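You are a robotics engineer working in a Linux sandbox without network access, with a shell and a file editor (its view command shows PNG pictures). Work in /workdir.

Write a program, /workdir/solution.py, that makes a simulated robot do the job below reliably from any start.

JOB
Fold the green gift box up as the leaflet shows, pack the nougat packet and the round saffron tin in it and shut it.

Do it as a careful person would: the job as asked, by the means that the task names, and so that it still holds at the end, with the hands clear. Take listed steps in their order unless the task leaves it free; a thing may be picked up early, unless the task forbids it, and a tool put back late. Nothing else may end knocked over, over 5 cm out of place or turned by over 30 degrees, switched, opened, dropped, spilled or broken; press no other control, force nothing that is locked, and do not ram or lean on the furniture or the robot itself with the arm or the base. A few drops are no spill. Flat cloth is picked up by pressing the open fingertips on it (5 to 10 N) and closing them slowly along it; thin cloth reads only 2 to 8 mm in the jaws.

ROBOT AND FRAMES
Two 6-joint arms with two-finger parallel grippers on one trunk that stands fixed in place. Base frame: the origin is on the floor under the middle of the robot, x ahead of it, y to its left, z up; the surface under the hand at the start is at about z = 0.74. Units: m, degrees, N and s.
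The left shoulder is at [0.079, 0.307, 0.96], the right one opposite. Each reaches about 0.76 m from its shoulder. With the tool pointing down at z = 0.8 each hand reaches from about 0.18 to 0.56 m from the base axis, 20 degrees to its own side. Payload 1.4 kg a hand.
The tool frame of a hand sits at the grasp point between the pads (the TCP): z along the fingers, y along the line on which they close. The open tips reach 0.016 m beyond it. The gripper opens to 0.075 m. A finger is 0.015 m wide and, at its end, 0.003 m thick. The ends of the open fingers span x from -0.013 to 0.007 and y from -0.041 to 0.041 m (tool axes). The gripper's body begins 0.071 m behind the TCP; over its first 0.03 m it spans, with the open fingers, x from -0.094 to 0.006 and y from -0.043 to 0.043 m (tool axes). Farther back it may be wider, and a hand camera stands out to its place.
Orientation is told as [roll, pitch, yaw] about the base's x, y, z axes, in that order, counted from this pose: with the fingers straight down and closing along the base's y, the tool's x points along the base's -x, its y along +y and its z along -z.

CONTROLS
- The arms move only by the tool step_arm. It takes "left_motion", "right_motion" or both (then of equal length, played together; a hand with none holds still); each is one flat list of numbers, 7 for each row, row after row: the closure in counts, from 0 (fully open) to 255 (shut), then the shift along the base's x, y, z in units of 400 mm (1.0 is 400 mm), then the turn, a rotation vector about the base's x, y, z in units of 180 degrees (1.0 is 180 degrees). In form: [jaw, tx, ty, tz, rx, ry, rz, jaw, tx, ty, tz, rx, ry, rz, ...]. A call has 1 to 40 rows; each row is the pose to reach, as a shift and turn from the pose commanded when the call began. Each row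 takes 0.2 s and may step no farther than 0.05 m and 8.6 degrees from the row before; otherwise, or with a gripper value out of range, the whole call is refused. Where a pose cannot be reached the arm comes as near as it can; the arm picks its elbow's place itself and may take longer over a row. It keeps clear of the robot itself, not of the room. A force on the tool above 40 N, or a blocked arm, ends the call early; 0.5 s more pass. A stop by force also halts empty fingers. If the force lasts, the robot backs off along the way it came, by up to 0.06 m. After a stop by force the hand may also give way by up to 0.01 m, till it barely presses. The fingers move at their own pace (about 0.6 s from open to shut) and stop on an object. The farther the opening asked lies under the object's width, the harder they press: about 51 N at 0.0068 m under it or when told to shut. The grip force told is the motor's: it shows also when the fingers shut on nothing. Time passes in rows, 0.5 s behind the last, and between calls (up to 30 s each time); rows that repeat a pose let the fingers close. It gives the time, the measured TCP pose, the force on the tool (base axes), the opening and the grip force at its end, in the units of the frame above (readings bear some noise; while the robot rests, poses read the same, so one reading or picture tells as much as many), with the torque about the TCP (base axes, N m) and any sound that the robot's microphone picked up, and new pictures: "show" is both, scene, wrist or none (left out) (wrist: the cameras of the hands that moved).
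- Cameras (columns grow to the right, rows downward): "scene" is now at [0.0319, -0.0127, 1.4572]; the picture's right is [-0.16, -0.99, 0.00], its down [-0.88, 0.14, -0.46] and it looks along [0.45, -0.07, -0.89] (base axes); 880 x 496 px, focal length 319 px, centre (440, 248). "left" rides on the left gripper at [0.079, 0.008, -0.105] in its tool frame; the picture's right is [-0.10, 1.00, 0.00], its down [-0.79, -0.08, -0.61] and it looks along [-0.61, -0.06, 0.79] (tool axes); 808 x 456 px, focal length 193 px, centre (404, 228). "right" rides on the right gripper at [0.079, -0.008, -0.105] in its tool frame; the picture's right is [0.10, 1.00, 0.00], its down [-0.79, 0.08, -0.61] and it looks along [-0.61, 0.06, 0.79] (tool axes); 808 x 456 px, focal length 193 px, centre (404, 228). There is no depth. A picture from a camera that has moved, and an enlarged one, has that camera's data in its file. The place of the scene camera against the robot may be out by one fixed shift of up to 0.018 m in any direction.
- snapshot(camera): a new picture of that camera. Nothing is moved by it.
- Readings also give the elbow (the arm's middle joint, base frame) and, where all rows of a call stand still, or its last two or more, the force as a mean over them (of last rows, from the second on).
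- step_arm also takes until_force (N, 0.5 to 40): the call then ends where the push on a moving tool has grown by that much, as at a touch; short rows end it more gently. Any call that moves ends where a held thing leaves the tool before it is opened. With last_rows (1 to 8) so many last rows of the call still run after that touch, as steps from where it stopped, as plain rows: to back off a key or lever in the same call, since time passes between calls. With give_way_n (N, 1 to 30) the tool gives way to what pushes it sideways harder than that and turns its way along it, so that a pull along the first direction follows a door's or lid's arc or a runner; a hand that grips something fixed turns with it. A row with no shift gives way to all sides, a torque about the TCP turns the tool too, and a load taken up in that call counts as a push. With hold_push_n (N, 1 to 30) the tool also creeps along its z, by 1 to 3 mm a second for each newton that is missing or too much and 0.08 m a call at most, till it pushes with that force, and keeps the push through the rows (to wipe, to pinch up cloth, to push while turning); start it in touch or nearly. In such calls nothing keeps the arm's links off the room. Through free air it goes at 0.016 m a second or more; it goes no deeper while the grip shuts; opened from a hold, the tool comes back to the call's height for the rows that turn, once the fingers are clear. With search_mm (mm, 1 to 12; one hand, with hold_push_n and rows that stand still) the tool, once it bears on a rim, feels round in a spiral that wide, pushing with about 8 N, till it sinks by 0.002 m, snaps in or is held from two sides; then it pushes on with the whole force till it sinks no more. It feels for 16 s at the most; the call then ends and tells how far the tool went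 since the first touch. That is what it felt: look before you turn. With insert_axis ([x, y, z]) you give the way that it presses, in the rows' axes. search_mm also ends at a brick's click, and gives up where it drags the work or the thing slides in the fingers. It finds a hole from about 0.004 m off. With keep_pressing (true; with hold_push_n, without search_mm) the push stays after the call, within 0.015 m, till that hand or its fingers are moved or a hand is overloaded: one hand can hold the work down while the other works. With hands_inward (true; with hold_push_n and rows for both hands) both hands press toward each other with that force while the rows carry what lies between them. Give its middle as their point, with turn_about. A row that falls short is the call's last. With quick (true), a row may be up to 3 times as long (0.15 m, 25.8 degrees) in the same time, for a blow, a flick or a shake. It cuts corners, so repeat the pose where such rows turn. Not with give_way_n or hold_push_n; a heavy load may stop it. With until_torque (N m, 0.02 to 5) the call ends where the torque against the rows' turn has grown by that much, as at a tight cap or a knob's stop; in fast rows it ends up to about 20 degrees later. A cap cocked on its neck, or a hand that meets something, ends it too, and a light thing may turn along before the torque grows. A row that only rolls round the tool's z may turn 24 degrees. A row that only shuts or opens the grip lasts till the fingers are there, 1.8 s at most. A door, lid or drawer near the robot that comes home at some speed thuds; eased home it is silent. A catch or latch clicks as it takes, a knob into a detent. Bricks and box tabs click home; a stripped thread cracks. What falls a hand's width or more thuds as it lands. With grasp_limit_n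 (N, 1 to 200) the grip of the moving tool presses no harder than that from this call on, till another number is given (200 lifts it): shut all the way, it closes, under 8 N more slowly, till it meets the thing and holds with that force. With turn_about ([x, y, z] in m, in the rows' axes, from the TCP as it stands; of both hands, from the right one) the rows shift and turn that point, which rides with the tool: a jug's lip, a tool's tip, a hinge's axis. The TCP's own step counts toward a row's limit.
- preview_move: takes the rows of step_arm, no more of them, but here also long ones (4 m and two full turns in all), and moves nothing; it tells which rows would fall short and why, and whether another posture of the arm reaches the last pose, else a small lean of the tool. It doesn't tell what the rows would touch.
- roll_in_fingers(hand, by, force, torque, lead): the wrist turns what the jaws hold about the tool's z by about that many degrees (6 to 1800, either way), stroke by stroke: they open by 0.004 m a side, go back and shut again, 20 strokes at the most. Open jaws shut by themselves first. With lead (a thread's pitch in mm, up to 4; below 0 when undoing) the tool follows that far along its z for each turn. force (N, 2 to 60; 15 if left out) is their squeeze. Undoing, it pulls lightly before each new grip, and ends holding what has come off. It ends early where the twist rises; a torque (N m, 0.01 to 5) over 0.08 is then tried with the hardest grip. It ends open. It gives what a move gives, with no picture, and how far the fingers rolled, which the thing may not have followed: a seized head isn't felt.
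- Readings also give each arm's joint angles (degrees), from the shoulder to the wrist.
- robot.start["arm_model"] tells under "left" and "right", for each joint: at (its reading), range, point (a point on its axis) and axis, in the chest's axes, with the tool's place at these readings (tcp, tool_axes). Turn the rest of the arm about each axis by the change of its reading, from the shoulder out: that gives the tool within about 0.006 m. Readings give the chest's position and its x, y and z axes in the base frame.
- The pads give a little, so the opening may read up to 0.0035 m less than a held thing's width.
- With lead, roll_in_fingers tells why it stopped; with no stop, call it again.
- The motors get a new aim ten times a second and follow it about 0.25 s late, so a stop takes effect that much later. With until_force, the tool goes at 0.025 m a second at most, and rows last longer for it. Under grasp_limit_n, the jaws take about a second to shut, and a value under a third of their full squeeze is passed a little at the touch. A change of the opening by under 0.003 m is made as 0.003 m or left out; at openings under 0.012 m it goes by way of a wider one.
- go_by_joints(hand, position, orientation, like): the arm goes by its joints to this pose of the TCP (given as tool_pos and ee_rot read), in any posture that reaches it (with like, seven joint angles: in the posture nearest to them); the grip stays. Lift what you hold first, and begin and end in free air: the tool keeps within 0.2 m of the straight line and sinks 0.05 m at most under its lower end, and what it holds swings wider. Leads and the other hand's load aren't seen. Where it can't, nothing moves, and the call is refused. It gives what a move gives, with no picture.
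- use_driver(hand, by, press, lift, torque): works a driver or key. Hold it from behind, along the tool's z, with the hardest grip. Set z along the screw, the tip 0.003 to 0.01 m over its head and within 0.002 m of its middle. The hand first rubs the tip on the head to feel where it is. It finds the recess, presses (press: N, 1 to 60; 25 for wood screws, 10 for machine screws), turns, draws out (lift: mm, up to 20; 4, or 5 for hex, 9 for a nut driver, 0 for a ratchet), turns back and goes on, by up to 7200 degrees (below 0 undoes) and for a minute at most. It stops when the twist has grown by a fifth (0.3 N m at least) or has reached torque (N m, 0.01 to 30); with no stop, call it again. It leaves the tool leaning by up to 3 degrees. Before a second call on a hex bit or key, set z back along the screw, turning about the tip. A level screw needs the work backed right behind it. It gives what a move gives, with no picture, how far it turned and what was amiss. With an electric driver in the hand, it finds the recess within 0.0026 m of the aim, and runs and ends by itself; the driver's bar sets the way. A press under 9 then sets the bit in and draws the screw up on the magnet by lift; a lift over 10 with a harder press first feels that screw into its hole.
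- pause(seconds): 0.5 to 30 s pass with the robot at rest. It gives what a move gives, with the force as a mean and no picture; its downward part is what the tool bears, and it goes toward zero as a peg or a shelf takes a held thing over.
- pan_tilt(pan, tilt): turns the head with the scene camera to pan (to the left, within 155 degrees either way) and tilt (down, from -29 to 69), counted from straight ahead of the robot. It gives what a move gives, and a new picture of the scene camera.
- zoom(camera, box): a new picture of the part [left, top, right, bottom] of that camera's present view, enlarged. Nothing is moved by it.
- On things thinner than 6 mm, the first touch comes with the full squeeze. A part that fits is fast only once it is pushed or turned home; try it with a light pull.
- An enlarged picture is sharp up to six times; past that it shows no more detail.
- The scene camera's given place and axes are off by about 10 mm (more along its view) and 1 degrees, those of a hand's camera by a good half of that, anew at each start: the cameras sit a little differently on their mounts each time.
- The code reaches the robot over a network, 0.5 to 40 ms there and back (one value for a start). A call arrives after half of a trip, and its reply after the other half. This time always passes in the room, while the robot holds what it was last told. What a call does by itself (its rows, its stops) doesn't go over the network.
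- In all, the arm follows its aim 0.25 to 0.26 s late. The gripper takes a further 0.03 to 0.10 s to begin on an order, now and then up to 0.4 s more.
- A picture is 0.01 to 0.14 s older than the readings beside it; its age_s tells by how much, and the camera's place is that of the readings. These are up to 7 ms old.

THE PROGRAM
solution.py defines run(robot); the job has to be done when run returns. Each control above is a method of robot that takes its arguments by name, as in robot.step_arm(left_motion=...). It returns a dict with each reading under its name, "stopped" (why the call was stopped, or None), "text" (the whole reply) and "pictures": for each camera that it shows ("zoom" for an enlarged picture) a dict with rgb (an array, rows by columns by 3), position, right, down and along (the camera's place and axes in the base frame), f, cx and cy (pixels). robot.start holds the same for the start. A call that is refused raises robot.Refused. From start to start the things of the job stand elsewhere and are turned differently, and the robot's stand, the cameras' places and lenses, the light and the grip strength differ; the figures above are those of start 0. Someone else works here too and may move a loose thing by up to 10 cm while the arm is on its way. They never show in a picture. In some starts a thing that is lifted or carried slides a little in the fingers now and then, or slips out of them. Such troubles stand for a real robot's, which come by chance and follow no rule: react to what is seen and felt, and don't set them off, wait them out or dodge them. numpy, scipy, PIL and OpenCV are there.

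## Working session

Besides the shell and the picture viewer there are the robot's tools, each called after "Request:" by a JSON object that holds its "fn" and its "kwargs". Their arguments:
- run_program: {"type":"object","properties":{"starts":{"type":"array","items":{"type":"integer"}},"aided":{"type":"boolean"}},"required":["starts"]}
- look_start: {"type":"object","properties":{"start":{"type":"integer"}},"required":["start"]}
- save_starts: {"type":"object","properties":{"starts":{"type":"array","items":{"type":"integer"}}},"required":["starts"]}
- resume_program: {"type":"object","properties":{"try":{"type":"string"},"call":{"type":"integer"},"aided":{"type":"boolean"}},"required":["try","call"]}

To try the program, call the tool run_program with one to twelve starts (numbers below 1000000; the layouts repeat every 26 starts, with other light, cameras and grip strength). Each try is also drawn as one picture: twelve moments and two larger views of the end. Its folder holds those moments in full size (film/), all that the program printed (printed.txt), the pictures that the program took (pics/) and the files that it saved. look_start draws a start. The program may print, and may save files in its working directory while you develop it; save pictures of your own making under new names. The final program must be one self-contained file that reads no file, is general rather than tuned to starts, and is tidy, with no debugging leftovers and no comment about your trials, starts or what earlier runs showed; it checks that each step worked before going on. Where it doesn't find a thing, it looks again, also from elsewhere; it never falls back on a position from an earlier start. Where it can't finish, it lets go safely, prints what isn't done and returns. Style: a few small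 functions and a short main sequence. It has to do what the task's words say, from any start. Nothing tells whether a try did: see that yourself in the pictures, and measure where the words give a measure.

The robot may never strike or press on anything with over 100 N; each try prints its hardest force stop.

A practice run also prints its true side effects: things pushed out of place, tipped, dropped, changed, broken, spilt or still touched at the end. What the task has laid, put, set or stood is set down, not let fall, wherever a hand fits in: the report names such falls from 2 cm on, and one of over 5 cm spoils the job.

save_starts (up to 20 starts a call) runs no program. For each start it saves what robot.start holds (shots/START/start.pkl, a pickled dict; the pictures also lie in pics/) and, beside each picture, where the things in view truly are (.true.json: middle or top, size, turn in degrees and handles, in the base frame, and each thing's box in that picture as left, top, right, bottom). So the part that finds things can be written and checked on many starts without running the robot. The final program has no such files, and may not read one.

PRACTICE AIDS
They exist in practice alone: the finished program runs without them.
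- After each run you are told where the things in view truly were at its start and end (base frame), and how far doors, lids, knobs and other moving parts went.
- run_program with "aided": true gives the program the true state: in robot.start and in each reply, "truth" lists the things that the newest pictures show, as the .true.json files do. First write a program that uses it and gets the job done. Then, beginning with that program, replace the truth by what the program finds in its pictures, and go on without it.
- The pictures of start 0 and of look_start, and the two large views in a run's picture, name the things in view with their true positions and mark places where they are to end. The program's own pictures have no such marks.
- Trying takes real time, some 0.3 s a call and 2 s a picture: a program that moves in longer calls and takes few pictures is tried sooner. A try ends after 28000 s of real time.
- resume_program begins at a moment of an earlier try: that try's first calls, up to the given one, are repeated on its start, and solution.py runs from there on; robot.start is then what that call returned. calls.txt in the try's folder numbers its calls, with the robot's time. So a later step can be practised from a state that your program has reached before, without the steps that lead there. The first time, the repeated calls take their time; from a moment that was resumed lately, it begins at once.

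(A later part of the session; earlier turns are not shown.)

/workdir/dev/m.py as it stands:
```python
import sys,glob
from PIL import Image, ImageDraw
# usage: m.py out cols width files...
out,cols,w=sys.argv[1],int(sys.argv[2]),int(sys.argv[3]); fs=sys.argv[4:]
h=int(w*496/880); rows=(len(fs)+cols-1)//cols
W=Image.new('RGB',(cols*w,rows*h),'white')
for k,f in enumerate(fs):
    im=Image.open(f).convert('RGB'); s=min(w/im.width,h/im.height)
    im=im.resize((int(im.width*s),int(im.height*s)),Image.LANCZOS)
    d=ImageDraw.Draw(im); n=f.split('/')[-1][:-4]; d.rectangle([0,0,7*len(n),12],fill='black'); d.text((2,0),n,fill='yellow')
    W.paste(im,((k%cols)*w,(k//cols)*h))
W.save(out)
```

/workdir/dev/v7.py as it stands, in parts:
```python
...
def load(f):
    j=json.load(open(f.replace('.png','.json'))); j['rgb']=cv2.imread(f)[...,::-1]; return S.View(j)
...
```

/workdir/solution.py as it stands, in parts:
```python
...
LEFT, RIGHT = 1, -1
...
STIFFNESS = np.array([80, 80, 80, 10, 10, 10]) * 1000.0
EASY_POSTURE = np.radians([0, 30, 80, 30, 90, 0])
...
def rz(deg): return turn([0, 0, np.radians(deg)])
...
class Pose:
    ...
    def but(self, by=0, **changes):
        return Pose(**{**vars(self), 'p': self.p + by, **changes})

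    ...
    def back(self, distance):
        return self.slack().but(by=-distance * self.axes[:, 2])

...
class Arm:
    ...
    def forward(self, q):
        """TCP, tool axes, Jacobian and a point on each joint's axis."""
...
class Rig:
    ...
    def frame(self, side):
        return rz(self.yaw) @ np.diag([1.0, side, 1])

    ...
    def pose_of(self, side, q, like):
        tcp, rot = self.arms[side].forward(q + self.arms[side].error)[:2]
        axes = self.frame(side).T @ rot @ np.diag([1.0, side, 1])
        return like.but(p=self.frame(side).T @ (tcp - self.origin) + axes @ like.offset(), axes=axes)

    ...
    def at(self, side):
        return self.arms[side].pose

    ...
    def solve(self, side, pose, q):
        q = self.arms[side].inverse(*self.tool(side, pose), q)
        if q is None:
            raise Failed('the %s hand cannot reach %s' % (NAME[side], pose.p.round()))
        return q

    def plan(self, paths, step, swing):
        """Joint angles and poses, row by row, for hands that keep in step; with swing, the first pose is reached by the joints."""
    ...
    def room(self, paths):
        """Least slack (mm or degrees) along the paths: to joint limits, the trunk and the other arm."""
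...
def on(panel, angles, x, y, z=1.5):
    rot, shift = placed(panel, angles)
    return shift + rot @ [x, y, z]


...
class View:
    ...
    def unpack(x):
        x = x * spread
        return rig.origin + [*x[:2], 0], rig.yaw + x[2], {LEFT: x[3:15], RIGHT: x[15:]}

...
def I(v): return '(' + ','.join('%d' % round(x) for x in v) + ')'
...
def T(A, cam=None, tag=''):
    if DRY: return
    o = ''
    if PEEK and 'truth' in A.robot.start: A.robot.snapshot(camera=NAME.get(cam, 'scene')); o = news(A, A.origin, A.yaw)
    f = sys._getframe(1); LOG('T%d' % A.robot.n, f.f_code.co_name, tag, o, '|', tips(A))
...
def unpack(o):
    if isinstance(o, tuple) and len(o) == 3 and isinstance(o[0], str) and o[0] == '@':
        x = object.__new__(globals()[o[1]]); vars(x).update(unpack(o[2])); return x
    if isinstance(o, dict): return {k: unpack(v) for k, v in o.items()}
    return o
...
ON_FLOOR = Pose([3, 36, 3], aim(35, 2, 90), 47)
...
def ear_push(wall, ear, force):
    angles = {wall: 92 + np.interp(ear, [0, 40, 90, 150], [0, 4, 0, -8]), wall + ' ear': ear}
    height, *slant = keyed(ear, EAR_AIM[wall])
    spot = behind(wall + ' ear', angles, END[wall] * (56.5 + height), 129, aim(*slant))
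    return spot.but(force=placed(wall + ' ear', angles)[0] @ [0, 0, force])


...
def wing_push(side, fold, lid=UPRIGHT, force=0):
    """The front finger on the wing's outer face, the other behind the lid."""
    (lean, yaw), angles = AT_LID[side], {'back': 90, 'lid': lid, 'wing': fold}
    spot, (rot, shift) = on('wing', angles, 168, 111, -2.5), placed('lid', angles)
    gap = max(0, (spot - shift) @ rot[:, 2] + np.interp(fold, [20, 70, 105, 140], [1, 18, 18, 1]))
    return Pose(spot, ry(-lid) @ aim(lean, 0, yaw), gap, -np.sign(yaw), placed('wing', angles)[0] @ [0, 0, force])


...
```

```bash
cd /workdir; for s in 34 41; do echo "--- $s"; sed -n '/^== tin/,$p' runs/132_start$s/log.txt | head -32; done; echo; echo "--- 131_16 (good)"; sed -n '/^== tin/,$p' runs/131_start16/log.txt | head -40
```

```text
--- 34
== tin 413 1201s
  measured 0 {'lid': -20} [-19.2]
T416 fold_wings  LID=-8 box(20,0,1)-1 | l(-2,-2,0) w3 F2
L419 fold_wings n210 moved(-3,-2)-0 LID=-2 box(8,1,2)-1 tilt 1 | l(-2,-1,-1) w2 F1
T422 flatten_wing  Rwg=21 box(19,13,1)1 | l(6,11,-3) w2 F6 r(-15,4,-7) w18 F6
T424 flatten_wing  Rwg=6 box(22,15,1)2 | l(8,12,-3) w2 F8 r(-7,11,-7) w39 F10
T426 flatten_wing  Rwg=-78 box(8,5,1)-1 | l(-3,0,-3) w2 F4 r(7,-2,-6) w49 F3
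T428 flatten_wing  Rwg=-108 box(5,4,1)-1 | l(-8,-1,-4) w2 F4 r(14,5,-2) w28 F4
T431 flatten_wing  Rwg=-140 box(11,9,1)1 | l(-2,6,-4) w2 F4 r(7,9,-2) w8 F6
L435 fold_wings n202 moved(-1,12)6 Rwg=-140[170] box(8,0,0)0 | l(3,1,0) w40 F3 r(7,5,-4) w4 F5
  !437 ['stopped in row 4 (right hand): the held thing left the tool; the commanded pose is now the measured one']
T439 flatten_wing  LID=-6 Lwg=3 Rwg=-83 box(-6,-2,0)13 | l(-18,-5,-8) w17 F3 r(31,14,-14) w0 F3
T441 flatten_wing  box(-11,-5,0)16 | l(-11,-8,-3) w39 F4 r(14,3,-11) w0 F3
T443 flatten_wing  box(-14,-6,0)19 | l(-5,-6,0) w50 F3 r(-3,-6,-11) w0 F1
T445 flatten_wing  box(-14,-6,0)19 | l(7,-3,3) w29 F4 r(-25,-12,-12) w0 F2
T448 flatten_wing  box(-14,-6,0)19 | l(0,-1,3) w0 F3 r(-9,0,-18) w0 F2
TROUBLE the left hand has no hold of the card ['shut_lid:1391', 'fold_wings:1349', 'flatten_wing:1324']
L456 withdraw n200 moved(-22,-6)19 Rwg=-83[170] box(8,0,0)-0 | 
  measured 0 {'lid': -7} [-6.2]
RETRY shut_lid
L464 withdraw n37 moved(-42,-116)-46 LID=46[-7] Ltp=93[80] Lwg=-18 Rwg=-83[170] box(63,2,5)96 tilt 4 | 
L465 withdraw n67 moved(-35,-119)-41 LID=46[-7] Ltp=93[80] Rwg=-83[170] box(56,5,5)91 tilt 4 | 
TROUBLE the left hand has no hold of the card ['shut_lid:1390', 'shift:815', 'pinch:758']
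L472 withdraw n51 moved(-2,-13)7 LID=54[-7] Ltp=95[80] Lwg=-15 Rwg=-83[170] box(57,10,6)88 tilt 3 | r(1,0,4) w28 F1
  measured 0 {'lid': 1} [54.4]
RETRY shut_lid
TROUBLE the left hand has no hold of the card ['shut_lid:1390', 'shift:815', 'pinch:758']
L479 withdraw n52 moved(0,-7)4 LID=55[1] Ltp=95[80] Rwg=-83[170] box(56,13,6)88 tilt 3 | r(2,0,5) w28 F1
  measured 0 {'lid': 2} [54.7]
RETRY shut_lid
TROUBLE the left hand has no hold of the card ['shut_lid:1390', 'shift:815', 'pinch:758']
L486 withdraw n44 moved(-3,-4)3 LID=55[2] Ltp=95[80] Rwg=-83[170] box(56,15,6)88 tilt 3 | r(2,-1,6) w28 F1
--- 41
== tin 417 1216s
  measured 0 {'lid': -20} [-19.2]
T420 fold_wings  LID=-8 box(3,0,1)-1 | l(-3,0,-1) w3 F2
L423 fold_wings n190 moved(-3,-1)-1 BW=91 LID=-1 box(-10,0,1)0 tilt 1 | l(-3,1,-4) w2 F2
T426 flatten_wing  Rwg=-1 box(4,9,1)2 | l(7,10,-5) w2 F2 r(-29,-3,-12) w17 F2
T428 flatten_wing  box(1,4,1)1 | l(4,4,-4) w2 F2 r(-23,-4,-6) w39 F5
T430 flatten_wing  Rwg=-18 box(0,3,1)2 | l(2,3,-5) w2 F3 r(-12,-1,-3) w47 F5
T432 flatten_wing  box(-2,4,1)2 | l(-1,4,-5) w2 F7 r(-1,8,-4) w28 F9
T435 flatten_wing  Rwg=-13 box(-6,6,1)2 | l(-3,6,-6) w2 F2 r(-3,6,-5) w0 F5
TROUBLE the right hand has no hold of the card ['shut_lid:1391', 'fold_wings:1345', 'flatten_wing:1324']
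L443 withdraw n235 moved(5,6)2 Rwg=-5 box(-10,1,0)-0 | 
  measured 0 {'lid': -8} [-0.7]
RETRY shut_lid
L451 withdraw n208 moved(2,2)0 box(-10,1,0)-0 | 
  measured 0 {'lid': -8} [-0.7]
T454 fold_wings  LID=-7 box(-8,1,1)-0 | l(-2,2,-3) w3 F2
L457 fold_wings n221 moved(-7,-2)-1 LID=-1 box(-9,1,0)-1 | l(-5,2,-3) w2 F1
T460 flatten_wing  Rwg=-1 box(8,8,1)2 | l(8,8,-3) w2 F2 r(-29,-3,-12) w17 F3
T462 flatten_wing  box(6,3,1)1 | l(5,3,-3) w2 F2 r(-23,-4,-6) w39 F2
T464 flatten_wing  Rwg=-16 box(5,2,1)1 | l(2,2,-3) w2 F2 r(-12,-3,-3) w49 F5
T466 flatten_wing  box(3,2,0)2 | l(0,2,-3) w2 F6 r(2,7,-3) w28 F9
T469 flatten_wing  Rwg=-14 box(0,5,1)1 | l(-1,5,-4) w2 F2 r(0,6,-6) w0 F5
TROUBLE the right hand has no hold of the card ['shut_lid:1391', 'fold_wings:1345', 'flatten_wing:1324']
L477 withdraw n203 moved(11,7)3 Rwg=-4 box(-9,0,0)-0 | 
  measured 0 {'lid': -7} [-0.6]
RETRY shut_lid
  measured 0 {'lid': -6} [-0.6]
T480 fold_wings  LID=-7 box(-10,1,0)-0 | l(-4,2,-4) w3 F2
L483 fold_wings n193 moved(-5,-1)-0 LID=-1 box(-10,0,1)-0 | l(-5,2,-3) w2 F2
T486 flatten_wing  Rwg=19 box(0,10,1)1 | l(4,11,-3) w2 F6 r(-16,10,-7) w16 F8
T488 flatten_wing  Rwg=-0 box(3,12,0)2 | l(6,13,-4) w2 F8 r(-4,17,-7) w39 F11
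T490 flatten_wing  Rwg=-61 box(-2,6,1)-0 | l(-1,6,-3) w2 F6 r(6,4,-8) w47 F4

--- 131_16 (good)
== tin 399 1293s
  measured 0 {'lid': -18} [-19.4]
T402 fold_wings  LID=-8 box(7,9,1)1 | l(-6,0,-4) w3 F2
L405 fold_wings n182 moved(-4,0)0 BW=91 LID=-2 box(1,8,2)1 tilt 2 | l(-5,1,-5) w2 F2
T408 flatten_wing  Rwg=37 box(2,11,1)0 | l(-2,4,-6) w2 F2 r(-12,0,-7) w17 F5
T410 flatten_wing  Rwg=65 box(2,11,1)0 tilt 1 | l(-3,1,-6) w2 F2 r(-17,-1,-8) w39 F4
T412 flatten_wing  Rwg=89 box(2,11,2)1 tilt 1 | l(-4,1,-6) w2 F2 r(-12,-2,-4) w50 F5
T414 flatten_wing  Rwg=128 box(3,10,1)1 tilt 1 | l(-6,0,-6) w2 F4 r(-1,1,-4) w28 F6
T417 flatten_wing  LID=2 Rwg=172 box(0,15,1)0 | l(-6,5,-6) w2 F2 r(-5,6,-4) w4 F5
L421 fold_wings n192 moved(2,10)-2 box(0,8,0)1 | l(-2,1,-3) w40 F3 r(-3,5,-5) w4 F5
T424 flatten_wing  Lwg=41 box(1,9,0)2 | l(-9,-1,-6) w16 F7 r(2,5,-5) w4 F8
T426 flatten_wing  Lwg=78 box(2,10,1)1 | l(-12,-4,-5) w39 F5 r(1,2,-5) w4 F7
T428 flatten_wing  Lwg=102 box(3,11,0)1 | l(-9,-6,-3) w47 F5 r(-1,1,-4) w4 F6
T430 flatten_wing  Lwg=141 box(3,11,0)1 | l(2,-1,-1) w28 F4 r(-4,-1,-4) w4 F6
T433 flatten_wing  Lwg=172 box(-1,9,1)2 | l(-3,7,-2) w5 F6 r(-3,3,-5) w4 F7
L438 fold_wings n114 moved(5,7)-3 LID=33 Lwg=97 box(2,9,1)1 | r(2,6,-2) w4 F7
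T441 fold_tuck  LID=39 TK=29 box(4,11,0)1 | l(-11,5,-7) w25 F6 r(5,6,-5) w4 F2
T443 fold_tuck  TK=53 box(4,11,0)2 | l(-9,6,-6) w41 F9 r(0,3,-5) w4 F1
T445 fold_tuck  TK=84 box(4,11,0)1 | l(-5,6,-7) w46 F7 r(-2,3,-6) w4 F5
T447 fold_tuck  TK=107 box(4,11,0)1 | l(0,6,-7) w46 F7 r(-3,2,-5) w4 F7
T449 fold_tuck  TK=114 box(4,11,0)1 | l(-2,4,-3) w38 F3 r(1,4,-5) w4 F2
  !452 ['stopped in row 14 (left hand): the held thing left the tool; the commanded pose is now the measured one']
T454 shut_lid  LID=82 Rwg=103 TK=97 box(1,14,0)3 | l(-13,5,-12) w37 F3 r(-7,4,-5) w49 F2
T456 shut_lid  box(1,14,0)3 | l(-5,6,-10) w66 F3 r(-7,4,-6) w49 F2
T458 shut_lid  LID=92 TK=88 box(1,14,0)3 | l(-7,10,-6) w69 F21 r(-7,3,-5) w49 F2
L467 withdraw n123 moved(0,7)1 box(1,8,0)2 | 
  measured 0 {'lid': 93} [91.5]
== shut 467 1536s
```

```bash
cd /workdir; echo "--- 10"; sed -n '/^== bendb/,$p' runs/132_start10/log.txt | head -70; echo '--- 4';  sed -n '/^== nougat/,$p' runs/132_start4/log.txt | head -24
```

```text
--- 10
== bendb 167 487s
L169 hold_down n276 moved(0,0)-0 BW=12 FW=85[92] Lfe=-32[-42] Rfe=-32[-42] box(2,4,0)1 | l(-7,0,-3) w0 F17
T173 crease_back  BW=86 LID=12 Rwg=-4 box(2,4,0)1 | l(-7,0,-3) w0 F15 r(-2,0,-1) w2 F4
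L176 crease_back n250 moved(-3,0)1 Lbe=1 Rfe=-32[-42] Rwg=-18 box(2,3,1)1 | l(-2,0,0) w0 F4 r(-6,1,-2) w2 F5
T178 crease_back  BW=136 Lbe=-2 box(2,3,0)1 | l(-2,-1,-1) w0 F4 r(-7,1,-3) w2 F3
T180 crease_back  BW=150 LID=-22 Lbe=-32 Rbe=-32 Rwg=-14 box(0,4,0)2 | l(2,-1,2) w0 F18 r(-3,0,2) w2 F1
T185 crease_back  BW=162 Lbe=-78 Rbe=-78 Rwg=-4 box(0,4,0)2 | l(-1,-1,-4) w0 F23 r(1,1,1) w60 F2
L195 withdraw n302 moved(-5,2)3 Lbe=-44 Lfe=-32[-42] Rbe=-44 Rfe=-32[-42] box(2,3,0)1 | 
  measured 0 {'back': 93, 'lid': -15} [162.4, -21.7]
== back 195 602s
L203 withdraw n301 moved(1,-3)-1 Lfe=-32[-42] Rfe=-32[-42] box(3,4,0)1 | 
L205 hold_down n245 moved(0,0)-0 BW=94 FW=88 LID=-19 Lfe=-32[-42] Rfe=-32[-42] box(2,5,0)1 | r(-6,4,2) w47 F15
T209 fold_ear  BW=82 Lbe=159 box(2,4,0)1 | l(7,-2,3) w0 F4 r(-6,3,2) w47 F15
T215 fold_ear  FW=80 Lbe=82 Lfe=157 box(2,4,0)1 | l(-10,-2,0) w0 F2 r(-6,4,2) w47 F15
L225 withdraw n320 moved(0,0)-0 Lfe=82 Rfe=-32[-42] box(2,4,0)1 | 
  measured 0 {'front': 80} [79.6]
  measured 0 {'back': 81, 'lid': -20} [81.7, -19.0]
  measured 1 {'front_ear': 79} [82.2]
  measured 1 {'back_ear': 82} [82.3]
== earsl 225 693s
L227 hold_down n267 moved(0,0)0 Rfe=-32[-42] box(2,3,0)1 | l(-5,1,1) w47 F15
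T231 fold_ear  BW=75 Rbe=160 box(2,3,0)1 | l(-6,2,1) w47 F13 r(7,-4,8) w0 F4
T237 fold_ear  Rbe=84 Rfe=142 box(2,3,0)1 | l(-7,2,1) w47 F13 r(4,-15,8) w0 F2
L247 withdraw n310 moved(-1,0)-0 Rfe=58[82] box(3,4,0)0 | 
  measured 0 {'front': 78} [79.6]
  measured 0 {'back': 72, 'lid': -15} [75.3, -19.0]
  measured -1 {'front_ear': 58} [58.1]
  measured -1 {'back_ear': 82} [83.5]
RETRY fold_ears -1
L249 hold_down n243 moved(0,0)0 box(3,3,0)0 | l(-6,1,1) w47 F16
T253 fold_ear  FW=69 Rfe=138 box(2,3,0)0 | l(-7,1,1) w47 F15 r(2,-14,6) w0 F3
L263 withdraw n308 moved(0,0)-0 Rfe=60[82] box(2,4,0)1 | 
  measured 0 {'front': 74} [69.1]
  measured 0 {'back': 72, 'lid': -15} [75.3, -19.0]
  measured -1 {'front_ear': 61} [60.2]
  measured -1 {'back_ear': 91} [83.5]
RETRY fold_ears -1
L265 hold_down n249 moved(0,0)0 FW=74 Rbe=84[91] box(2,3,0)0 | l(-6,2,1) w47 F13
T269 fold_ear  FW=66 Rfe=134 box(2,3,0)0 | l(-6,2,1) w47 F13 r(2,-13,6) w0 F3
L279 withdraw n311 moved(0,0)-0 Rbe=84[91] Rfe=60[82] box(2,3,0)0 | 
  measured 0 {'front': 74} [66.3]
  measured 0 {'back': 72, 'lid': -15} [75.3, -19.0]
  measured -1 {'front_ear': 61} [60.3]
  measured -1 {'back_ear': 91} [83.5]
RETRY fold_ears -1
L281 hold_down n259 moved(0,0)0 FW=73 Rbe=84[91] box(2,3,0)0 | l(-7,2,1) w47 F15
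T285 fold_ear  FW=63 Rfe=132 box(2,3,0)0 | l(-7,1,1) w47 F13 r(1,-13,6) w0 F3
L295 withdraw n310 moved(0,0)-0 Rbe=84[91] Rfe=60[82] box(2,4,0)0 | 
  measured 0 {'front': 74} [63.2]
  measured 0 {'back': 72, 'lid': -15} [75.3, -19.0]
  measured -1 {'front_ear': 61} [60.3]
  measured -1 {'back_ear': 91} [83.5]
RETRY fold_ears -1
L297 hold_down n247 moved(0,0)-0 FW=73 Rbe=84[91] box(2,3,0)0 | l(-6,1,1) w47 F14
T301 fold_ear  FW=65 Rfe=135 box(2,3,0)0 | l(-7,1,1) w47 F15 r(2,-13,5) w0 F2
L311 withdraw n313 moved(0,0)0 Rbe=84[91] Rfe=61[82] box(3,4,0)0 | 
  measured 0 {'front': 74} [64.7]
  measured 0 {'back': 72, 'lid': -15} [75.3, -19.0]
  measured -1 {'front_ear': 61} [60.6]
  measured -1 {'back_ear': 82} [83.5]
RETRY fold_ears -1
L313 hold_down n257 moved(0,0)-0 FW=73 box(2,3,0)0 | l(-5,2,1) w47 F15
T317 fold_ear  FW=64 Rfe=133 box(2,3,0)0 | l(-7,1,1) w47 F15 r(2,-13,6) w0 F2
L327 withdraw n303 moved(0,0)0 Rfe=61[82] box(3,4,0)0 | 
  measured 0 {'front': 74} [63.8]
  measured 0 {'back': 72, 'lid': -15} [75.3, -19.0]
  measured -1 {'front_ear': 61} [60.6]
  measured -1 {'back_ear': 91} [83.5]
RETRY fold_ears -1
FAILED earsr: a step failed 6 times ['f:1473']
--- 4
== nougat 383 1160s
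S385 saf 1.45 (332,-260,762) 0 true-seen (-7,-2,3) -135.0 0
S387 saf 1.31 (323,-256,765) 0 true-seen (2,-6,0) -135.0 0
S388 saf 0.94 (325,-256,765) 0 true-seen (0,-6,0) -135.0 0
S389 saf 1.32 (322,-255,765) 0 true-seen (3,-7,0) -135.0 0
S390 saf 1.32 (325,-256,765) 0 true-seen (0,-6,0) -135.0 0
TROUBLE the hand has lost sight of the saffron tin ['pack_in:1268']
L395 withdraw n212 moved(0,0)0 box(3,-8,0)-2 | 
RETRY pack_in saffron tin
S397 saf 1.45 (332,-260,762) 0 true-seen (-7,-2,3) -135.0 0
S399 saf 1.30 (323,-256,765) 0 true-seen (2,-6,0) -135.0 0
S400 saf 0.90 (325,-256,765) 0 true-seen (0,-6,0) -135.0 0
S401 saf 1.30 (323,-255,765) 0 true-seen (2,-7,0) -135.0 0
S402 saf 1.32 (325,-256,765) 0 true-seen (0,-6,0) -135.0 0
TROUBLE the hand has lost sight of the saffron tin ['pack_in:1268']
L407 withdraw n228 moved(0,0)-0 box(3,-8,0)-2 | 
RETRY pack_in saffron tin
S409 saf 1.45 (332,-260,762) 0 true-seen (-7,-2,3) -135.0 0
S411 saf 1.29 (323,-256,765) 0 true-seen (2,-6,0) -135.0 0
S412 saf 0.92 (325,-256,765) 0 true-seen (0,-6,0) -135.0 0
S413 saf 1.31 (322,-255,765) 0 true-seen (3,-7,0) -135.0 0
S414 saf 1.33 (325,-256,765) 0 true-seen (0,-6,0) -135.0 0
TROUBLE the hand has lost sight of the saffron tin ['pack_in:1268']
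L419 withdraw n208 moved(0,0)-0 box(3,-8,0)-2 | 
```

```bash
cd /workdir; ls runs/132_start41 | grep -v look | head -30; for r in runs/12[4-9]_* runs/13[0-2]_*; do l=$(sed -n '/^== tin/,$p' $r/log.txt | grep -m1 -A1 '^L.* fold_wings' | tr '\n' ' ' | sed 's/flatten_wing//; s/fold_wings//' ); [ -n "$l" ] && echo "$(basename $r) $l"; done
```

```text
back.pkl
bendb.pkl
bendf.pkl
calls.txt
earsl.pkl
earsr.pkl
film
film.png
front.pkl
left.pkl
log.txt
nougat.pkl
pics
prepare.pkl
printed.txt
right.pkl
shots26.pkl
shots6.pkl
solution.py
tin.pkl
124_start1 L409  n233 moved(-4,-2)0 LID=-3 box(-13,17,3)3 tilt 2 | l(-4,1,-1) w2 F1 T412   LID=-0 Rwg=40 box(-12,22,2)2 tilt 1 | l(0,4,-3) w2 F2 r(-15,-1,-6) w17 F5 
124_start12 L414  n268 moved(-2,-3)0 LID=-3 box(13,-2,3)-1 tilt 2 | l(-5,-1,-2) w2 F1 T417   Rwg=42 box(15,1,2)-2 tilt 1 | l(-1,1,-4) w2 F2 r(-11,-3,-4) w17 F5 
124_start25 L437  n234 moved(0,-2)0 LID=-0 box(9,5,1)0 tilt 1 | l(-2,1,-4) w2 F3 T440   Lwg=3 Rwg=38 box(9,8,1)-1 | l(1,2,-5) w2 F3 r(-15,-2,-7) w17 F6 
124_start3 L402  n245 moved(-2,0)-0 BW=91 LID=-2 box(9,-2,2)-0 tilt 2 | l(-4,1,-6) w2 F2 T405   Rwg=42 box(12,1,2)-0 tilt 1 | l(0,3,-7) w2 F2 r(-14,1,-8) w17 F5 
124_start9 L468  n236 moved(-2,-2)0 BW=91 LID=-2 box(9,-2,2)-0 tilt 2 | l(-4,0,-2) w2 F2 T471   Rwg=38 box(10,1,1)-0 | l(0,2,-3) w2 F3 r(-10,-3,-4) w17 F5 
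126_start11 L399  n256 moved(-3,-1)-0 BW=91 LID=-2 box(-1,7,3)1 tilt 2 | l(-4,0,-2) w2 F1 T402   Rwg=41 box(1,11,2)1 tilt 1 | l(1,2,-4) w2 F2 r(-11,-3,-5) w17 F5 
126_start13 L398  n237 moved(-2,-3)0 LID=-1 box(4,-7,1)-2 tilt 1 | l(-4,-1,-5) w2 F2 T401   Rwg=42 box(4,-4,1)-2 | l(-2,1,-5) w2 F3 r(-12,-3,-6) w17 F5 
126_start14 L416  n227 moved(-5,-2)0 LID=-1 box(14,-6,1)-1 tilt 1 | l(-5,0,-7) w2 F3 T419   Rwg=44 box(16,-4,1)-2 | l(-2,2,-7) w2 F2 r(-13,0,-8) w17 F6 
126_start2 L415  n259 moved(-5,-1)-0 LID=-0 box(-1,3,1)-1 | l(-4,-1,-5) w2 F3 T418   Rwg=36 box(-1,5,1)-2 | l(-1,1,-5) w2 F3 r(-10,-2,-4) w16 F6 
126_start24 L415  n179 moved(-3,-3)0 BW=91 LID=-0 box(0,-7,0)-2 | l(-4,-1,-3) w2 F3 T418   Rwg=42 box(1,-6,1)-2 | l(-2,0,-3) w2 F2 r(-11,-3,-3) w16 F5 
126_start6 L409  n222 moved(-3,-2)-0 BW=91 LID=-2 box(7,-13,2)-2 tilt 2 | l(-4,0,-4) w2 F1 T412   LID=1 Rwg=42 box(11,-10,1)-2 | l(1,2,-5) w2 F2 r(-11,0,-6) w17 F5 
126_start7 L401  n240 moved(-4,-3)-0 BW=91 FW=89 LID=-0 box(4,0,1)-0 | l(-4,-1,-3) w2 F2 T404   Rwg=44 box(5,1,1)-1 | l(-1,0,-3) w2 F2 r(-13,-2,-2) w17 F5 
131_start16 L405  n182 moved(-4,0)0 BW=91 LID=-2 box(1,8,2)1 tilt 2 | l(-5,1,-5) w2 F2 T408   Rwg=37 box(2,11,1)0 | l(-2,4,-6) w2 F2 r(-12,0,-7) w17 F5 
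131_start17 L414  n197 moved(-5,-3)1 BW=91 LID=-1 box(7,-1,1)0 | l(-5,1,-4) w2 F3 T417   Rwg=45 box(8,2,0)-1 | l(-2,3,-4) w2 F3 r(-14,-1,-7) w16 F5 
131_start19 L416  n188 moved(-6,-4)0 BW=91 LID=-2 box(7,7,1)1 tilt 1 | l(-6,1,-3) w2 F2 T419   Rwg=41 box(9,10,1)0 | l(-2,3,-5) w2 F3 r(-14,-1,-8) w16 F6 
131_start20 L422  n174 moved(-1,-3)0 LID=-2 box(-5,10,2)1 tilt 2 | l(-2,-1,0) w2 F1 T425   Rwg=38 box(-5,14,1)0 tilt 1 | l(1,1,-2) w2 F3 r(-10,-4,-4) w17 F7 
131_start22 L412  n181 moved(-5,-1)1 BW=91 LID=-3 box(0,2,3)0 tilt 3 | l(-7,0,-3) w2 F1 T415   LID=-1 Rwg=47 box(4,7,2)-1 tilt 1 | l(-1,3,-4) w2 F2 r(-15,-2,-7) w17 F5 
131_start23 L409  n207 moved(-3,-2)-1 LID=-2 box(-3,-9,2)-1 tilt 1 | l(-4,-2,-3) w2 F1 T412   Rwg=41 box(0,-4,1)-1 | l(0,2,-4) w2 F3 r(-10,-3,-6) w17 F6 
132_start18 L414  n207 moved(-4,-1)-1 BW=91 LID=-1 box(-1,-3,1)0 | l(-3,0,-4) w2 F2 T417   Rwg=41 | l(0,3,-4) w2 F3 r(-10,-2,-5) w17 F6 
132_start31 L467  n179 moved(-6,0)0 BW=91 LID=-1 box(5,0,1)-1 tilt 1 | l(-5,1,-5) w2 F1 T470   Rwg=37 box(8,3,1)-1 | l(-1,4,-6) w2 F2 r(-7,-2,-3) w16 F6 
132_start34 L419  n210 moved(-3,-2)-0 LID=-2 box(8,1,2)-1 tilt 1 | l(-2,-1,-1) w2 F1 T422   Rwg=21 box(19,13,1)1 | l(6,11,-3) w2 F6 r(-15,4,-7) w18 F6 
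132_start41 L423  n190 moved(-3,-1)-1 BW=91 LID=-1 box(-10,0,1)0 tilt 1 | l(-3,1,-4) w2 F2 T426   Rwg=-1 box(4,9,1)2 | l(7,10,-5) w2 F2 r(-29,-3,-12) w17 F2 
132_start47 L450  n190 moved(-3,-3)-0 BW=91 LID=0 box(7,3,1)-0 | l(-3,-1,-3) w2 F2 T453   Rwg=-1 box(23,12,1)3 | l(9,7,-2) w2 F2 r(-25,-7,-7) w17 F3 
132_start52 L426  n188 moved(-2,-3)-0 LID=-2 box(0,10,2)1 tilt 2 | l(-3,-1,-3) w2 F2 T429   LID=1 Rwg=22 box(11,23,1)3 tilt 1 | l(7,11,-5) w2 F6 r(-14,3,-8) w17 F5 sed: can't read runs/127_start22/log.txt: No such file or directory
```

```bash
cd /workdir; cat > /tmp/p1.py <<'EOF'
import sys; sys.path.insert(0,'/workdir')
import solution as S, pickle, numpy as np
from solution import *
for run in ('132_start41','132_start18'):
  d = unpack(pickle.load(open('/workdir/runs/%s/tin.pkl'%run,'rb')))
  A = object.__new__(Rig); d.pop('n'); vars(A).update(d)
  print(run, A.origin, A.yaw, A.at(RIGHT).p, A.at(RIGHT).gap)
  for turn_ in (0,-10):
    start = wing_push(RIGHT,-20)
    path=[start.back(60).but(axes=rz(turn_) @ start.axes), start, wing_push(RIGHT, 0)]
    rows=A.plan({RIGHT:path},12,True)[RIGHT]
    print(turn_, ' '.join(I(A.pose_of(RIGHT,q,start).p) for q,_ in rows))
    print([I(np.degrees(q)) for q,_ in (rows[0],rows[-10],rows[-1])])
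print(on('wing',{'back':90,'lid':2},168,133))
EOF
python3 /tmp/p1.py
```

```text
132_start41 [394.3  97.1 740. ] 0.7113823403175712 [-142.5  655.4  220. ] 75
0 (-112,646,212) (-82,634,205) (-54,619,198) (-27,602,191) (-2,582,185) (21,559,179) (42,534,173) (60,507,167) (76,479,162) (89,449,157) (99,418,152) (106,386,148) (110,353,144) (111,321,140) (108,288,136) (103,256,133) (94,225,130) (82,195,127) (68,167,124) (68,157,122) (68,147,120) (68,137,119) (68,128,117) (68,118,115) (68,108,113) (59,111,113)
['(-51,0,108,49,80,-7)', '(1,33,109,4,19,-43)', '(16,40,114,-28,17,-28)']
-10 (-123,644,215) (-104,633,210) (-86,620,204) (-68,606,199) (-51,590,194) (-35,574,189) (-20,557,184) (-5,538,179) (8,519,175) (21,499,170) (32,478,165) (42,456,161) (51,433,157) (59,410,153) (66,386,149) (71,362,146) (75,337,142) (78,313,139) (79,288,136) (79,263,133) (78,239,131) (76,214,128) (72,190,126) (68,167,124) (68,157,122) (68,147,120) (68,137,119) (68,128,117) (68,118,115) (68,108,113) (59,111,113)
['(-52,0,107,52,81,-8)', '(2,48,80,65,15,-92)', '(16,40,114,-28,17,-28)']
132_start18 [394.4  99.5 740. ] 0.467081918996473 [-139.8  658.4  220. ] 75
0 (-109,649,212) (-79,637,205) (-51,622,198) (-23,605,191) (2,584,185) (25,562,179) (46,537,173) (65,509,167) (80,481,162) (93,450,157) (103,419,153) (110,387,148) (113,354,144) (114,321,140) (111,289,136) (105,256,133) (95,225,130) (83,195,127) (68,167,124) (68,157,122) (68,147,120) (68,137,119) (68,128,117) (68,118,115) (68,108,113) (59,111,113)
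['(-51,0,108,47,82,-10)', '(2,33,110,0,20,-46)', '(16,40,114,-31,19,-31)']
-10 (-120,647,215) (-101,636,209) (-82,623,204) (-64,609,199) (-47,593,194) (-31,577,189) (-16,559,184) (-1,541,179) (13,521,174) (25,501,170) (36,479,165) (46,457,161) (55,434,157) (63,411,153) (69,387,149) (74,363,145) (78,338,142) (81,313,139) (82,288,136) (81,263,133) (80,239,131) (77,214,128) (73,190,126) (68,167,124) (68,157,122) (68,147,120) (68,137,119) (68,128,117) (68,118,115) (68,108,113) (59,111,113)
['(-52,1,107,51,82,-12)', '(3,47,81,60,16,-93)', '(16,40,114,-31,19,-31)']
[ 54.7 133.  113. ]
```

```bash
cd /workdir; for r in runs/12[4-6]_* runs/13[1-2]_*; do [ -f $r/log.txt ] || continue; a=$(sed -n '/^== back/,/^== earsl/p' $r/log.txt | grep '^T.* fold_ear' | sed -n 2p | sed 's/^T[0-9]* fold_ear *//; s/box([^ ]* //; s/ r(.*//; s/Lbe=[0-9]* //'); l=$(sed -n '/^== earsl/,/^== earsr/p' $r/log.txt | grep '^T.* fold_ear' | sed -n 2p | sed 's/^T[0-9]* fold_ear *//; s/box([^ ]* //; s/l([^r]*//; s/Rbe=[0-9]* //' ); m=$(sed -n '/^== earsl/,/^== earsr/p' $r/log.txt | grep -m1 "front_ear'" | sed 's/.*\[//; s/\]//'); o=$(python3 -c "
import pickle,sys
try:
  d=pickle.load(open('$r/earsl.pkl','rb')); print('%d,%d,%.0f'%(d['origin'][0],d['origin'][1],d['yaw']))
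except Exception: pass"); [ -n "$l" ] && echo "$(basename $r|sed s/start//) $o [$a] [$l] $m"; done; ls runs/132_start10/pics | sed -n '60,100p' | tr '\n' ' '
```

```text
124_1 379,130,2 [FW=82 Lfe=157 | l(-9,-2,0) w0 F1] [Rfe=156 | r(-7,-3,-2) w0 F4] 81.2
124_12 380,141,2 [FW=83 Lfe=157 | l(-10,-1,0) w0 F3] [Rfe=154 | r(-7,-3,1) w0 F3] 80.5
124_22 380,131,2 [FW=82 Lfe=156 | l(-8,-3,1) w0 F2] [Rfe=156 | r(-6,-3,0) w0 F3] 81.1
124_25 375,130,1 [FW=83 Lfe=156 | l(-10,-2,0) w0 F2] [Rfe=154 | r(-6,-2,-1) w0 F4] 80.6
124_3 379,145,1 [FW=81 Lfe=155 | l(-10,-1,0) w0 F2] [Rfe=153 | r(-6,-3,-1) w0 F4] 80.4
124_9 380,127,2 [FW=83 Lfe=157 | l(-10,-1,-2) w0 F2] [Rfe=154 | r(-8,1,-1) w0 F3] 81.6
126_11 379,129,2 [FW=82 Lfe=157 | l(-8,-4,0) w0 F2] [Rfe=154 | r(-6,-4,0) w0 F4] 80.2
126_13 382,127,2 [FW=83 Lfe=157 | l(-9,-2,0) w0 F2] [Rfe=156 | r(-7,-3,-1) w0 F4] 81.4
126_14 382,127,1 [FW=83 Lfe=155 | l(-7,-2,1) w0 F3] [Rfe=151 | r(-5,-2,0) w0 F3] 79.6
126_2 380,128,1 [FW=82 Lfe=157 | l(-9,-2,0) w0 F3] [Rfe=158 | r(-8,-3,0) w0 F4] 82.3
126_22 383,130,1 [FW=83 Lfe=160 | l(-10,-4,0) w0 F2] [Rfe=155 | r(-6,-3,0) w0 F3] 80.8
126_24 387,124,-1 [FW=80 Lfe=160 | l(-8,-2,0) w0 F3] [FW=82 Rfe=155 | r(-7,-1,-2) w0 F4] 81.1
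126_6 381,127,1 [FW=84 Lfe=156 | l(-8,-1,-1) w0 F2] [Rfe=157 | r(-5,-6,1) w0 F3] 82.0
126_7 378,128,1 [FW=83 Lfe=156 | l(-8,-2,0) w0 F1] [Rfe=156 | r(-6,-3,-1) w0 F4] 81.4
131_16 383,128,1 [FW=82 Lfe=158 | l(-8,-2,-1) w0 F2] [Rfe=155 | r(-7,-2,-1) w0 F4] 80.8
131_17 383,127,1 [FW=84 Lfe=156 | l(-8,-1,-1) w0 F2] [Rfe=154 | r(-6,-3,-1) w0 F2] 80.6
131_19 379,129,1 [FW=82 Lfe=156 | l(-9,-3,-1) w0 F1] [Rfe=154 | r(-6,-3,0) w0 F3] 80.1
131_20 383,129,2 [FW=84 Lfe=154 | l(-7,-1,0) w0 F2] [Rfe=155 | r(-6,-4,0) w0 F3] 81.1
131_22 382,131,1 [FW=82 Lfe=160 | l(-10,-4,-1) w0 F1] [Rfe=154 | r(-6,-3,0) w0 F3] 80.8
131_23 371,194,1 [FW=84 Lfe=155 | l(-8,-1,-1) w0 F2] [Rfe=155 | r(-6,-5,1) w0 F4] 155.1
132_10 383,127,1 [FW=80 Lfe=157 | l(-10,-2,0) w0 F2] [Rfe=142 | r(4,-15,8) w0 F2] 58.1
132_18 384,129,2 [FW=82 Lfe=157 | l(-9,-1,0) w0 F2] [Rfe=155 | r(-6,-4,-2) w0 F4] 80.8
132_31 374,166,2 [FW=84 Lfe=158 | l(-9,-1,-2) w0 F2] [FW=79 Rfe=142 | r(4,-13,9) w0 F3] 74.9
132_34 379,150,1 [FW=81 Lfe=157 | l(-9,-3,0) w0 F2] [Rfe=154 | r(-6,-2,-1) w0 F5] 80.1
132_4 382,129,1 [FW=82 Lfe=157 | l(-9,-3,0) w0 F3] [Rfe=156 | r(-7,-2,-1) w0 F3] 82.1
132_41 381,131,2 [FW=83 Lfe=157 | l(-8,-2,0) w0 F2] [Rfe=155 | r(-6,-3,0) w0 F3] 81.1
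132_47 381,150,1 [FW=81 Lfe=155 | l(-9,-1,-1) w0 F2] [Rfe=153 | r(-6,-2,-1) w0 F4] 80.1
132_52 384,128,1 [Lfe=156 | l(-8,-1,-1) w0 F2] [Rfe=155 | r(-6,-3,-1) w0 F3] 81.1
067_left.png 069_right.json 069_right.png 071_right.json 071_right.png 072_right.json 072_right.png 074_right.json 074_right.png 075_right.json 075_right.png 076_right.json 076_right.png 078_right.json 078_right.png 079_right.json 079_right.png 081_right.json 081_right.png 082_right.json 082_right.png 084_right.json 084_right.png 085_right.json 085_right.png 086_right.json 086_right.png 089_zoom.json 089_zoom.png 091_zoom.json 091_zoom.png 093_zoom.json 093_zoom.png 098_right.json 098_right.png 101_right.json 101_right.png 105_right.json 105_right.png 107_zoom.json 107_zoom.png 
```

```bash
cd /workdir; ls runs/132_start10/pics | grep png | sed -n '55,75p' | tr '\n' ' '; sed -n '/^== earsl/,/^== earsr/p' runs/132_start2*/log.txt runs/132_start31/log.txt runs/132_start4/log.txt 2>/dev/null| grep '^T'; python3 dev/m.py /tmp/o.png 2 700 runs/132_start10/pics/237_right.png runs/132_start10/pics/247_zoom.png $(ls runs/132_start4/pics/2[0-4]*_right.png | sed -n 2p) runs/132_start10/pics/253_right.png; ls runs/132_start4/pics/2[0-4]*_right.png
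```

```text
130_zoom.png 134_zoom.png 135_right.png 137_right.png 139_right.png 141_right.png 143_right.png 145_right.png 148_right.png 150_right.png 160_zoom.png 169_zoom.png 171_zoom.png 176_left.png 179_left.png 182_left.png 184_zoom.png 186_left.png 189_left.png 192_left.png 205_zoom.png T267 fold_ear  BW=73 Rbe=159 box(5,-1,0)0 | l(-7,2,1) w47 F16 r(10,-2,8) w0 F4
T273 fold_ear  FW=79 Rbe=83 Rfe=142 box(5,-1,0)0 | l(-7,2,1) w47 F16 r(4,-13,9) w0 F3
T223 fold_ear  BW=74 Rbe=157 box(5,-9,0)-2 | l(-6,2,1) w46 F14 r(8,-2,7) w0 F4
T229 fold_ear  Rbe=82 Rfe=156 box(4,-9,0)-2 | l(-7,2,1) w46 F14 r(-7,-2,-1) w0 F3
runs/132_start4/pics/201_right.png
runs/132_start4/pics/207_right.png
runs/132_start4/pics/209_right.png
runs/132_start4/pics/215_right.pngTraceback (most recent call last):
  File "/workdir/dev/m.py", line 8, in <module>
    im=Image.open(f).convert('RGB'); s=min(w/im.width,h/im.height)
       ~~~~~~~~~~^^^
    fp = builtins.open(filename, "rb")
FileNotFoundError: [Errno 2] No such file or directory: 'runs/132_start10/pics/237_right.png'
```

View /tmp/o.png

```text
The path /tmp/o.png does not exist. Please provide a valid path.
```

```bash
cd /workdir; ls runs/132_start10/pics | grep png | sed -n '75,95p' | tr '\n' ' '; echo; ls runs/132_start4/pics | grep png | sed -n '72,90p' | tr '\n' ' '; echo; sed -n '228,240p' runs/132_start10/calls.txt | cut -c1-100
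```

```text
205_zoom.png 207_zoom.png 212_right.png 215_zoom.png 217_right.png 220_right.png 225_right.png 236_zoom.png 245_zoom.png 247_zoom.png 251_left.png 258_left.png 269_zoom.png 271_zoom.png 275_right.png 282_right.png 293_zoom.png 295_zoom.png 299_right.png 310_zoom.png 312_zoom.png 
179_left.png 181_left.png 194_zoom.png 197_zoom.png 201_right.png 205_zoom.png 207_right.png 209_right.png 215_right.png 226_zoom.png 234_zoom.png 237_zoom.png 241_left.png 248_left.png 258_zoom.png 261_zoom.png 265_right.png 272_right.png 282_zoom.png 
228 573.4 s step_arm
229 577.6 s step_arm
230 584.7 s step_arm
231 584.7 s snapshot
232 587.7 s step_arm
233 589.4 s step_arm
234 592.0 s step_arm
235 596.5 s step_arm
236 603.8 s step_arm
237 603.9 s snapshot
238 606.7 s step_arm
239 608.4 s step_arm
240 609.8 s step_arm
```

```bash
cd /workdir; python3 dev/m.py /tmp/o.png 2 800 runs/132_start10/pics/282_right.png runs/132_start4/pics/272_right.png runs/132_start10/pics/271_zoom.png runs/132_start10/pics/293_zoom.png
```

```text
(no output)
```

View /tmp/o.png

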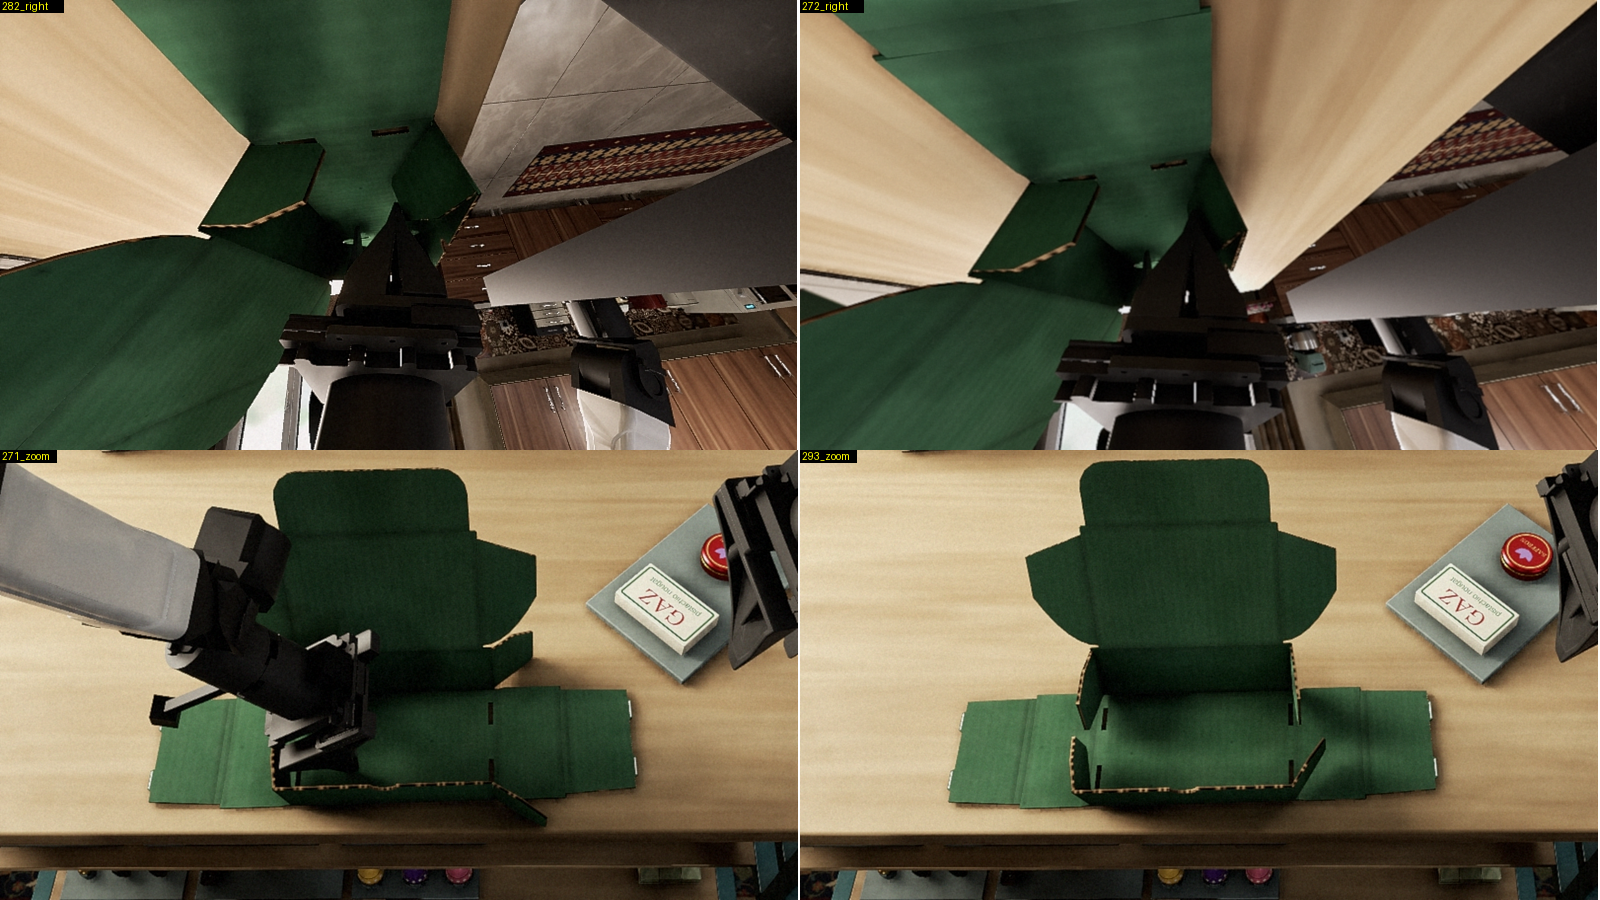

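```bash
cd /workdir; cat > /tmp/p2.py <<'EOF'
import sys; sys.path.insert(0,'/workdir')
import solution as S, pickle, numpy as np
from solution import *
for run in ('132_start10','132_start31','132_start4'):
  d = unpack(pickle.load(open('/workdir/runs/%s/earsl.pkl'%run,'rb')))
  A = object.__new__(Rig); d.pop('n'); vars(A).update(d)
  arm=A.arms[RIGHT]
  print(run, A.origin, A.yaw, np.degrees(arm.error), np.degrees(arm.limits).T if run.endswith('10') else '')
  q=EASY_POSTURE
  for e in range(60,151,15):
    p=ear_push('front',e,0.4+e/100); q=A.solve(RIGHT,p,q)
    J=arm.forward(q+arm.error)[2]; load=np.r_[A.frame(RIGHT)@p.force,0,0,0]
    print(e, I(p.p), I(np.degrees(q)), 'free dev', I(A.frame(RIGHT).T@(J@(J.T@load/STIFFNESS))[:3]), 'room', round(A.room({RIGHT:[p],LEFT:[ON_FLOOR]})))
EOF
python3 /tmp/p2.py; grep -h '^cal right\|^res' runs/132_start10/log.txt runs/132_start31/log.txt runs/132_start4/log.txt
```

```text
132_start10 [383.6 127.1 740. ] 0.7391944371690073 [-2.2 -0.4  1.4  2.4 -2.   2.4] [[-148.  -88.    2.  -88.    2. -118.]
 [ 173.  118.  175.   88.  178.  118.]]
60 (-23,114,25) (43,31,130,-29,76,-11) free dev (4,-4,5) room 80
75 (-19,105,24) (42,32,128,-29,74,-9) free dev (3,-5,5) room 74
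90 (-17,96,24) (42,34,124,-25,72,-11) free dev (1,-6,5) room 63
105 (-17,85,24) (43,35,119,-18,71,-14) free dev (-2,-7,4) room 50
120 (-21,75,26) (44,38,107,-1,69,-17) free dev (-5,-6,2) room 31
135 (-27,66,27) (46,44,93,18,70,-20) free dev (-8,-6,1) room 8
150 (-35,59,27) (48,49,81,33,70,-33) free dev (-11,-4,-1) room -4
132_start31 [374.7 166.9 740. ] 1.769275385127416 [ 0.3  0.3  0.   1.   0.8 -2.3] 
60 (-23,114,25) (45,33,126,-26,76,-3) free dev (4,-5,5) room 76
75 (-19,105,24) (44,35,123,-26,74,-1) free dev (2,-6,5) room 80
90 (-17,96,24) (45,36,119,-22,72,-4) free dev (1,-7,5) room 75
105 (-17,85,24) (45,38,114,-15,70,-6) free dev (-2,-7,4) room 62
120 (-21,75,26) (46,41,102,2,68,-10) free dev (-5,-7,3) room 43
135 (-27,66,27) (48,47,86,22,68,-12) free dev (-8,-6,1) room 19
150 (-35,59,27) (50,53,72,38,68,-25) free dev (-11,-4,0) room 1
132_start4 [382.3 129.1 740. ] 1.128628124726279 [ 1.1 -0.8  1.3 -2.2 -0.9  1.6] 
60 (-23,114,25) (39,31,130,-24,75,-10) free dev (4,-4,5) room 82
75 (-19,105,24) (39,33,128,-24,72,-8) free dev (3,-5,5) room 77
90 (-17,96,24) (39,34,124,-20,71,-11) free dev (1,-6,5) room 67
105 (-17,85,24) (40,36,118,-13,70,-13) free dev (-2,-7,4) room 54
120 (-21,75,26) (41,39,107,4,68,-17) free dev (-5,-6,2) room 36
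135 (-27,66,27) (43,44,92,23,69,-19) free dev (-8,-6,1) room 14
150 (-35,59,27) (45,50,80,38,69,-32) free dev (-11,-4,-1) room -4
cal right [-1.6  0.1  0.5  2.8 -1.9  2.7] [-1.   1.8 -5.6] [ 0.4 -0.1  0.1]
res [0.4 0.4 0.3 0.4 0.6 0.7] 1.1 6
cal right [-2.2 -0.4  1.4  2.4 -2.   2.4] [ 3.1  2.  -6.5] [ 0.3 -0.2  0.1]
res [1.5 1.3 1.2 0.9 0.9 1. ] 4.8 26
cal right [-0.3  0.6 -0.2  0.7  0.8 -2.6] [ 0.4 -3.7  9.8] [-0.   0.1 -0. ]
res [0.4 0.3 0.5 0.6 0.8 0.9] 1.6 6
cal right [ 0.3  0.3  0.   1.   0.8 -2.3] [-1.2 -1.2 11.9] [-0.4 -0.  -0.1]
res [0.9 0.9 1.2 0.6 1.  0.8] 3.4 26
cal right [ 1.  -1.2  1.5 -1.9 -0.5  1.6] [1.7 3.1 0.4] [ 0.2  0.4 -0. ]
res [0.1 0.4 0.1 0.2 0.5 0.3] 0.7 6
cal right [ 1.1 -0.8  1.3 -2.2 -0.9  1.6] [1.8 4.4 1.9] [ 0.5  0.5 -0. ]
res [1.4 1.2 1.1 0.9 0.8 1.2] 3.7 26
```

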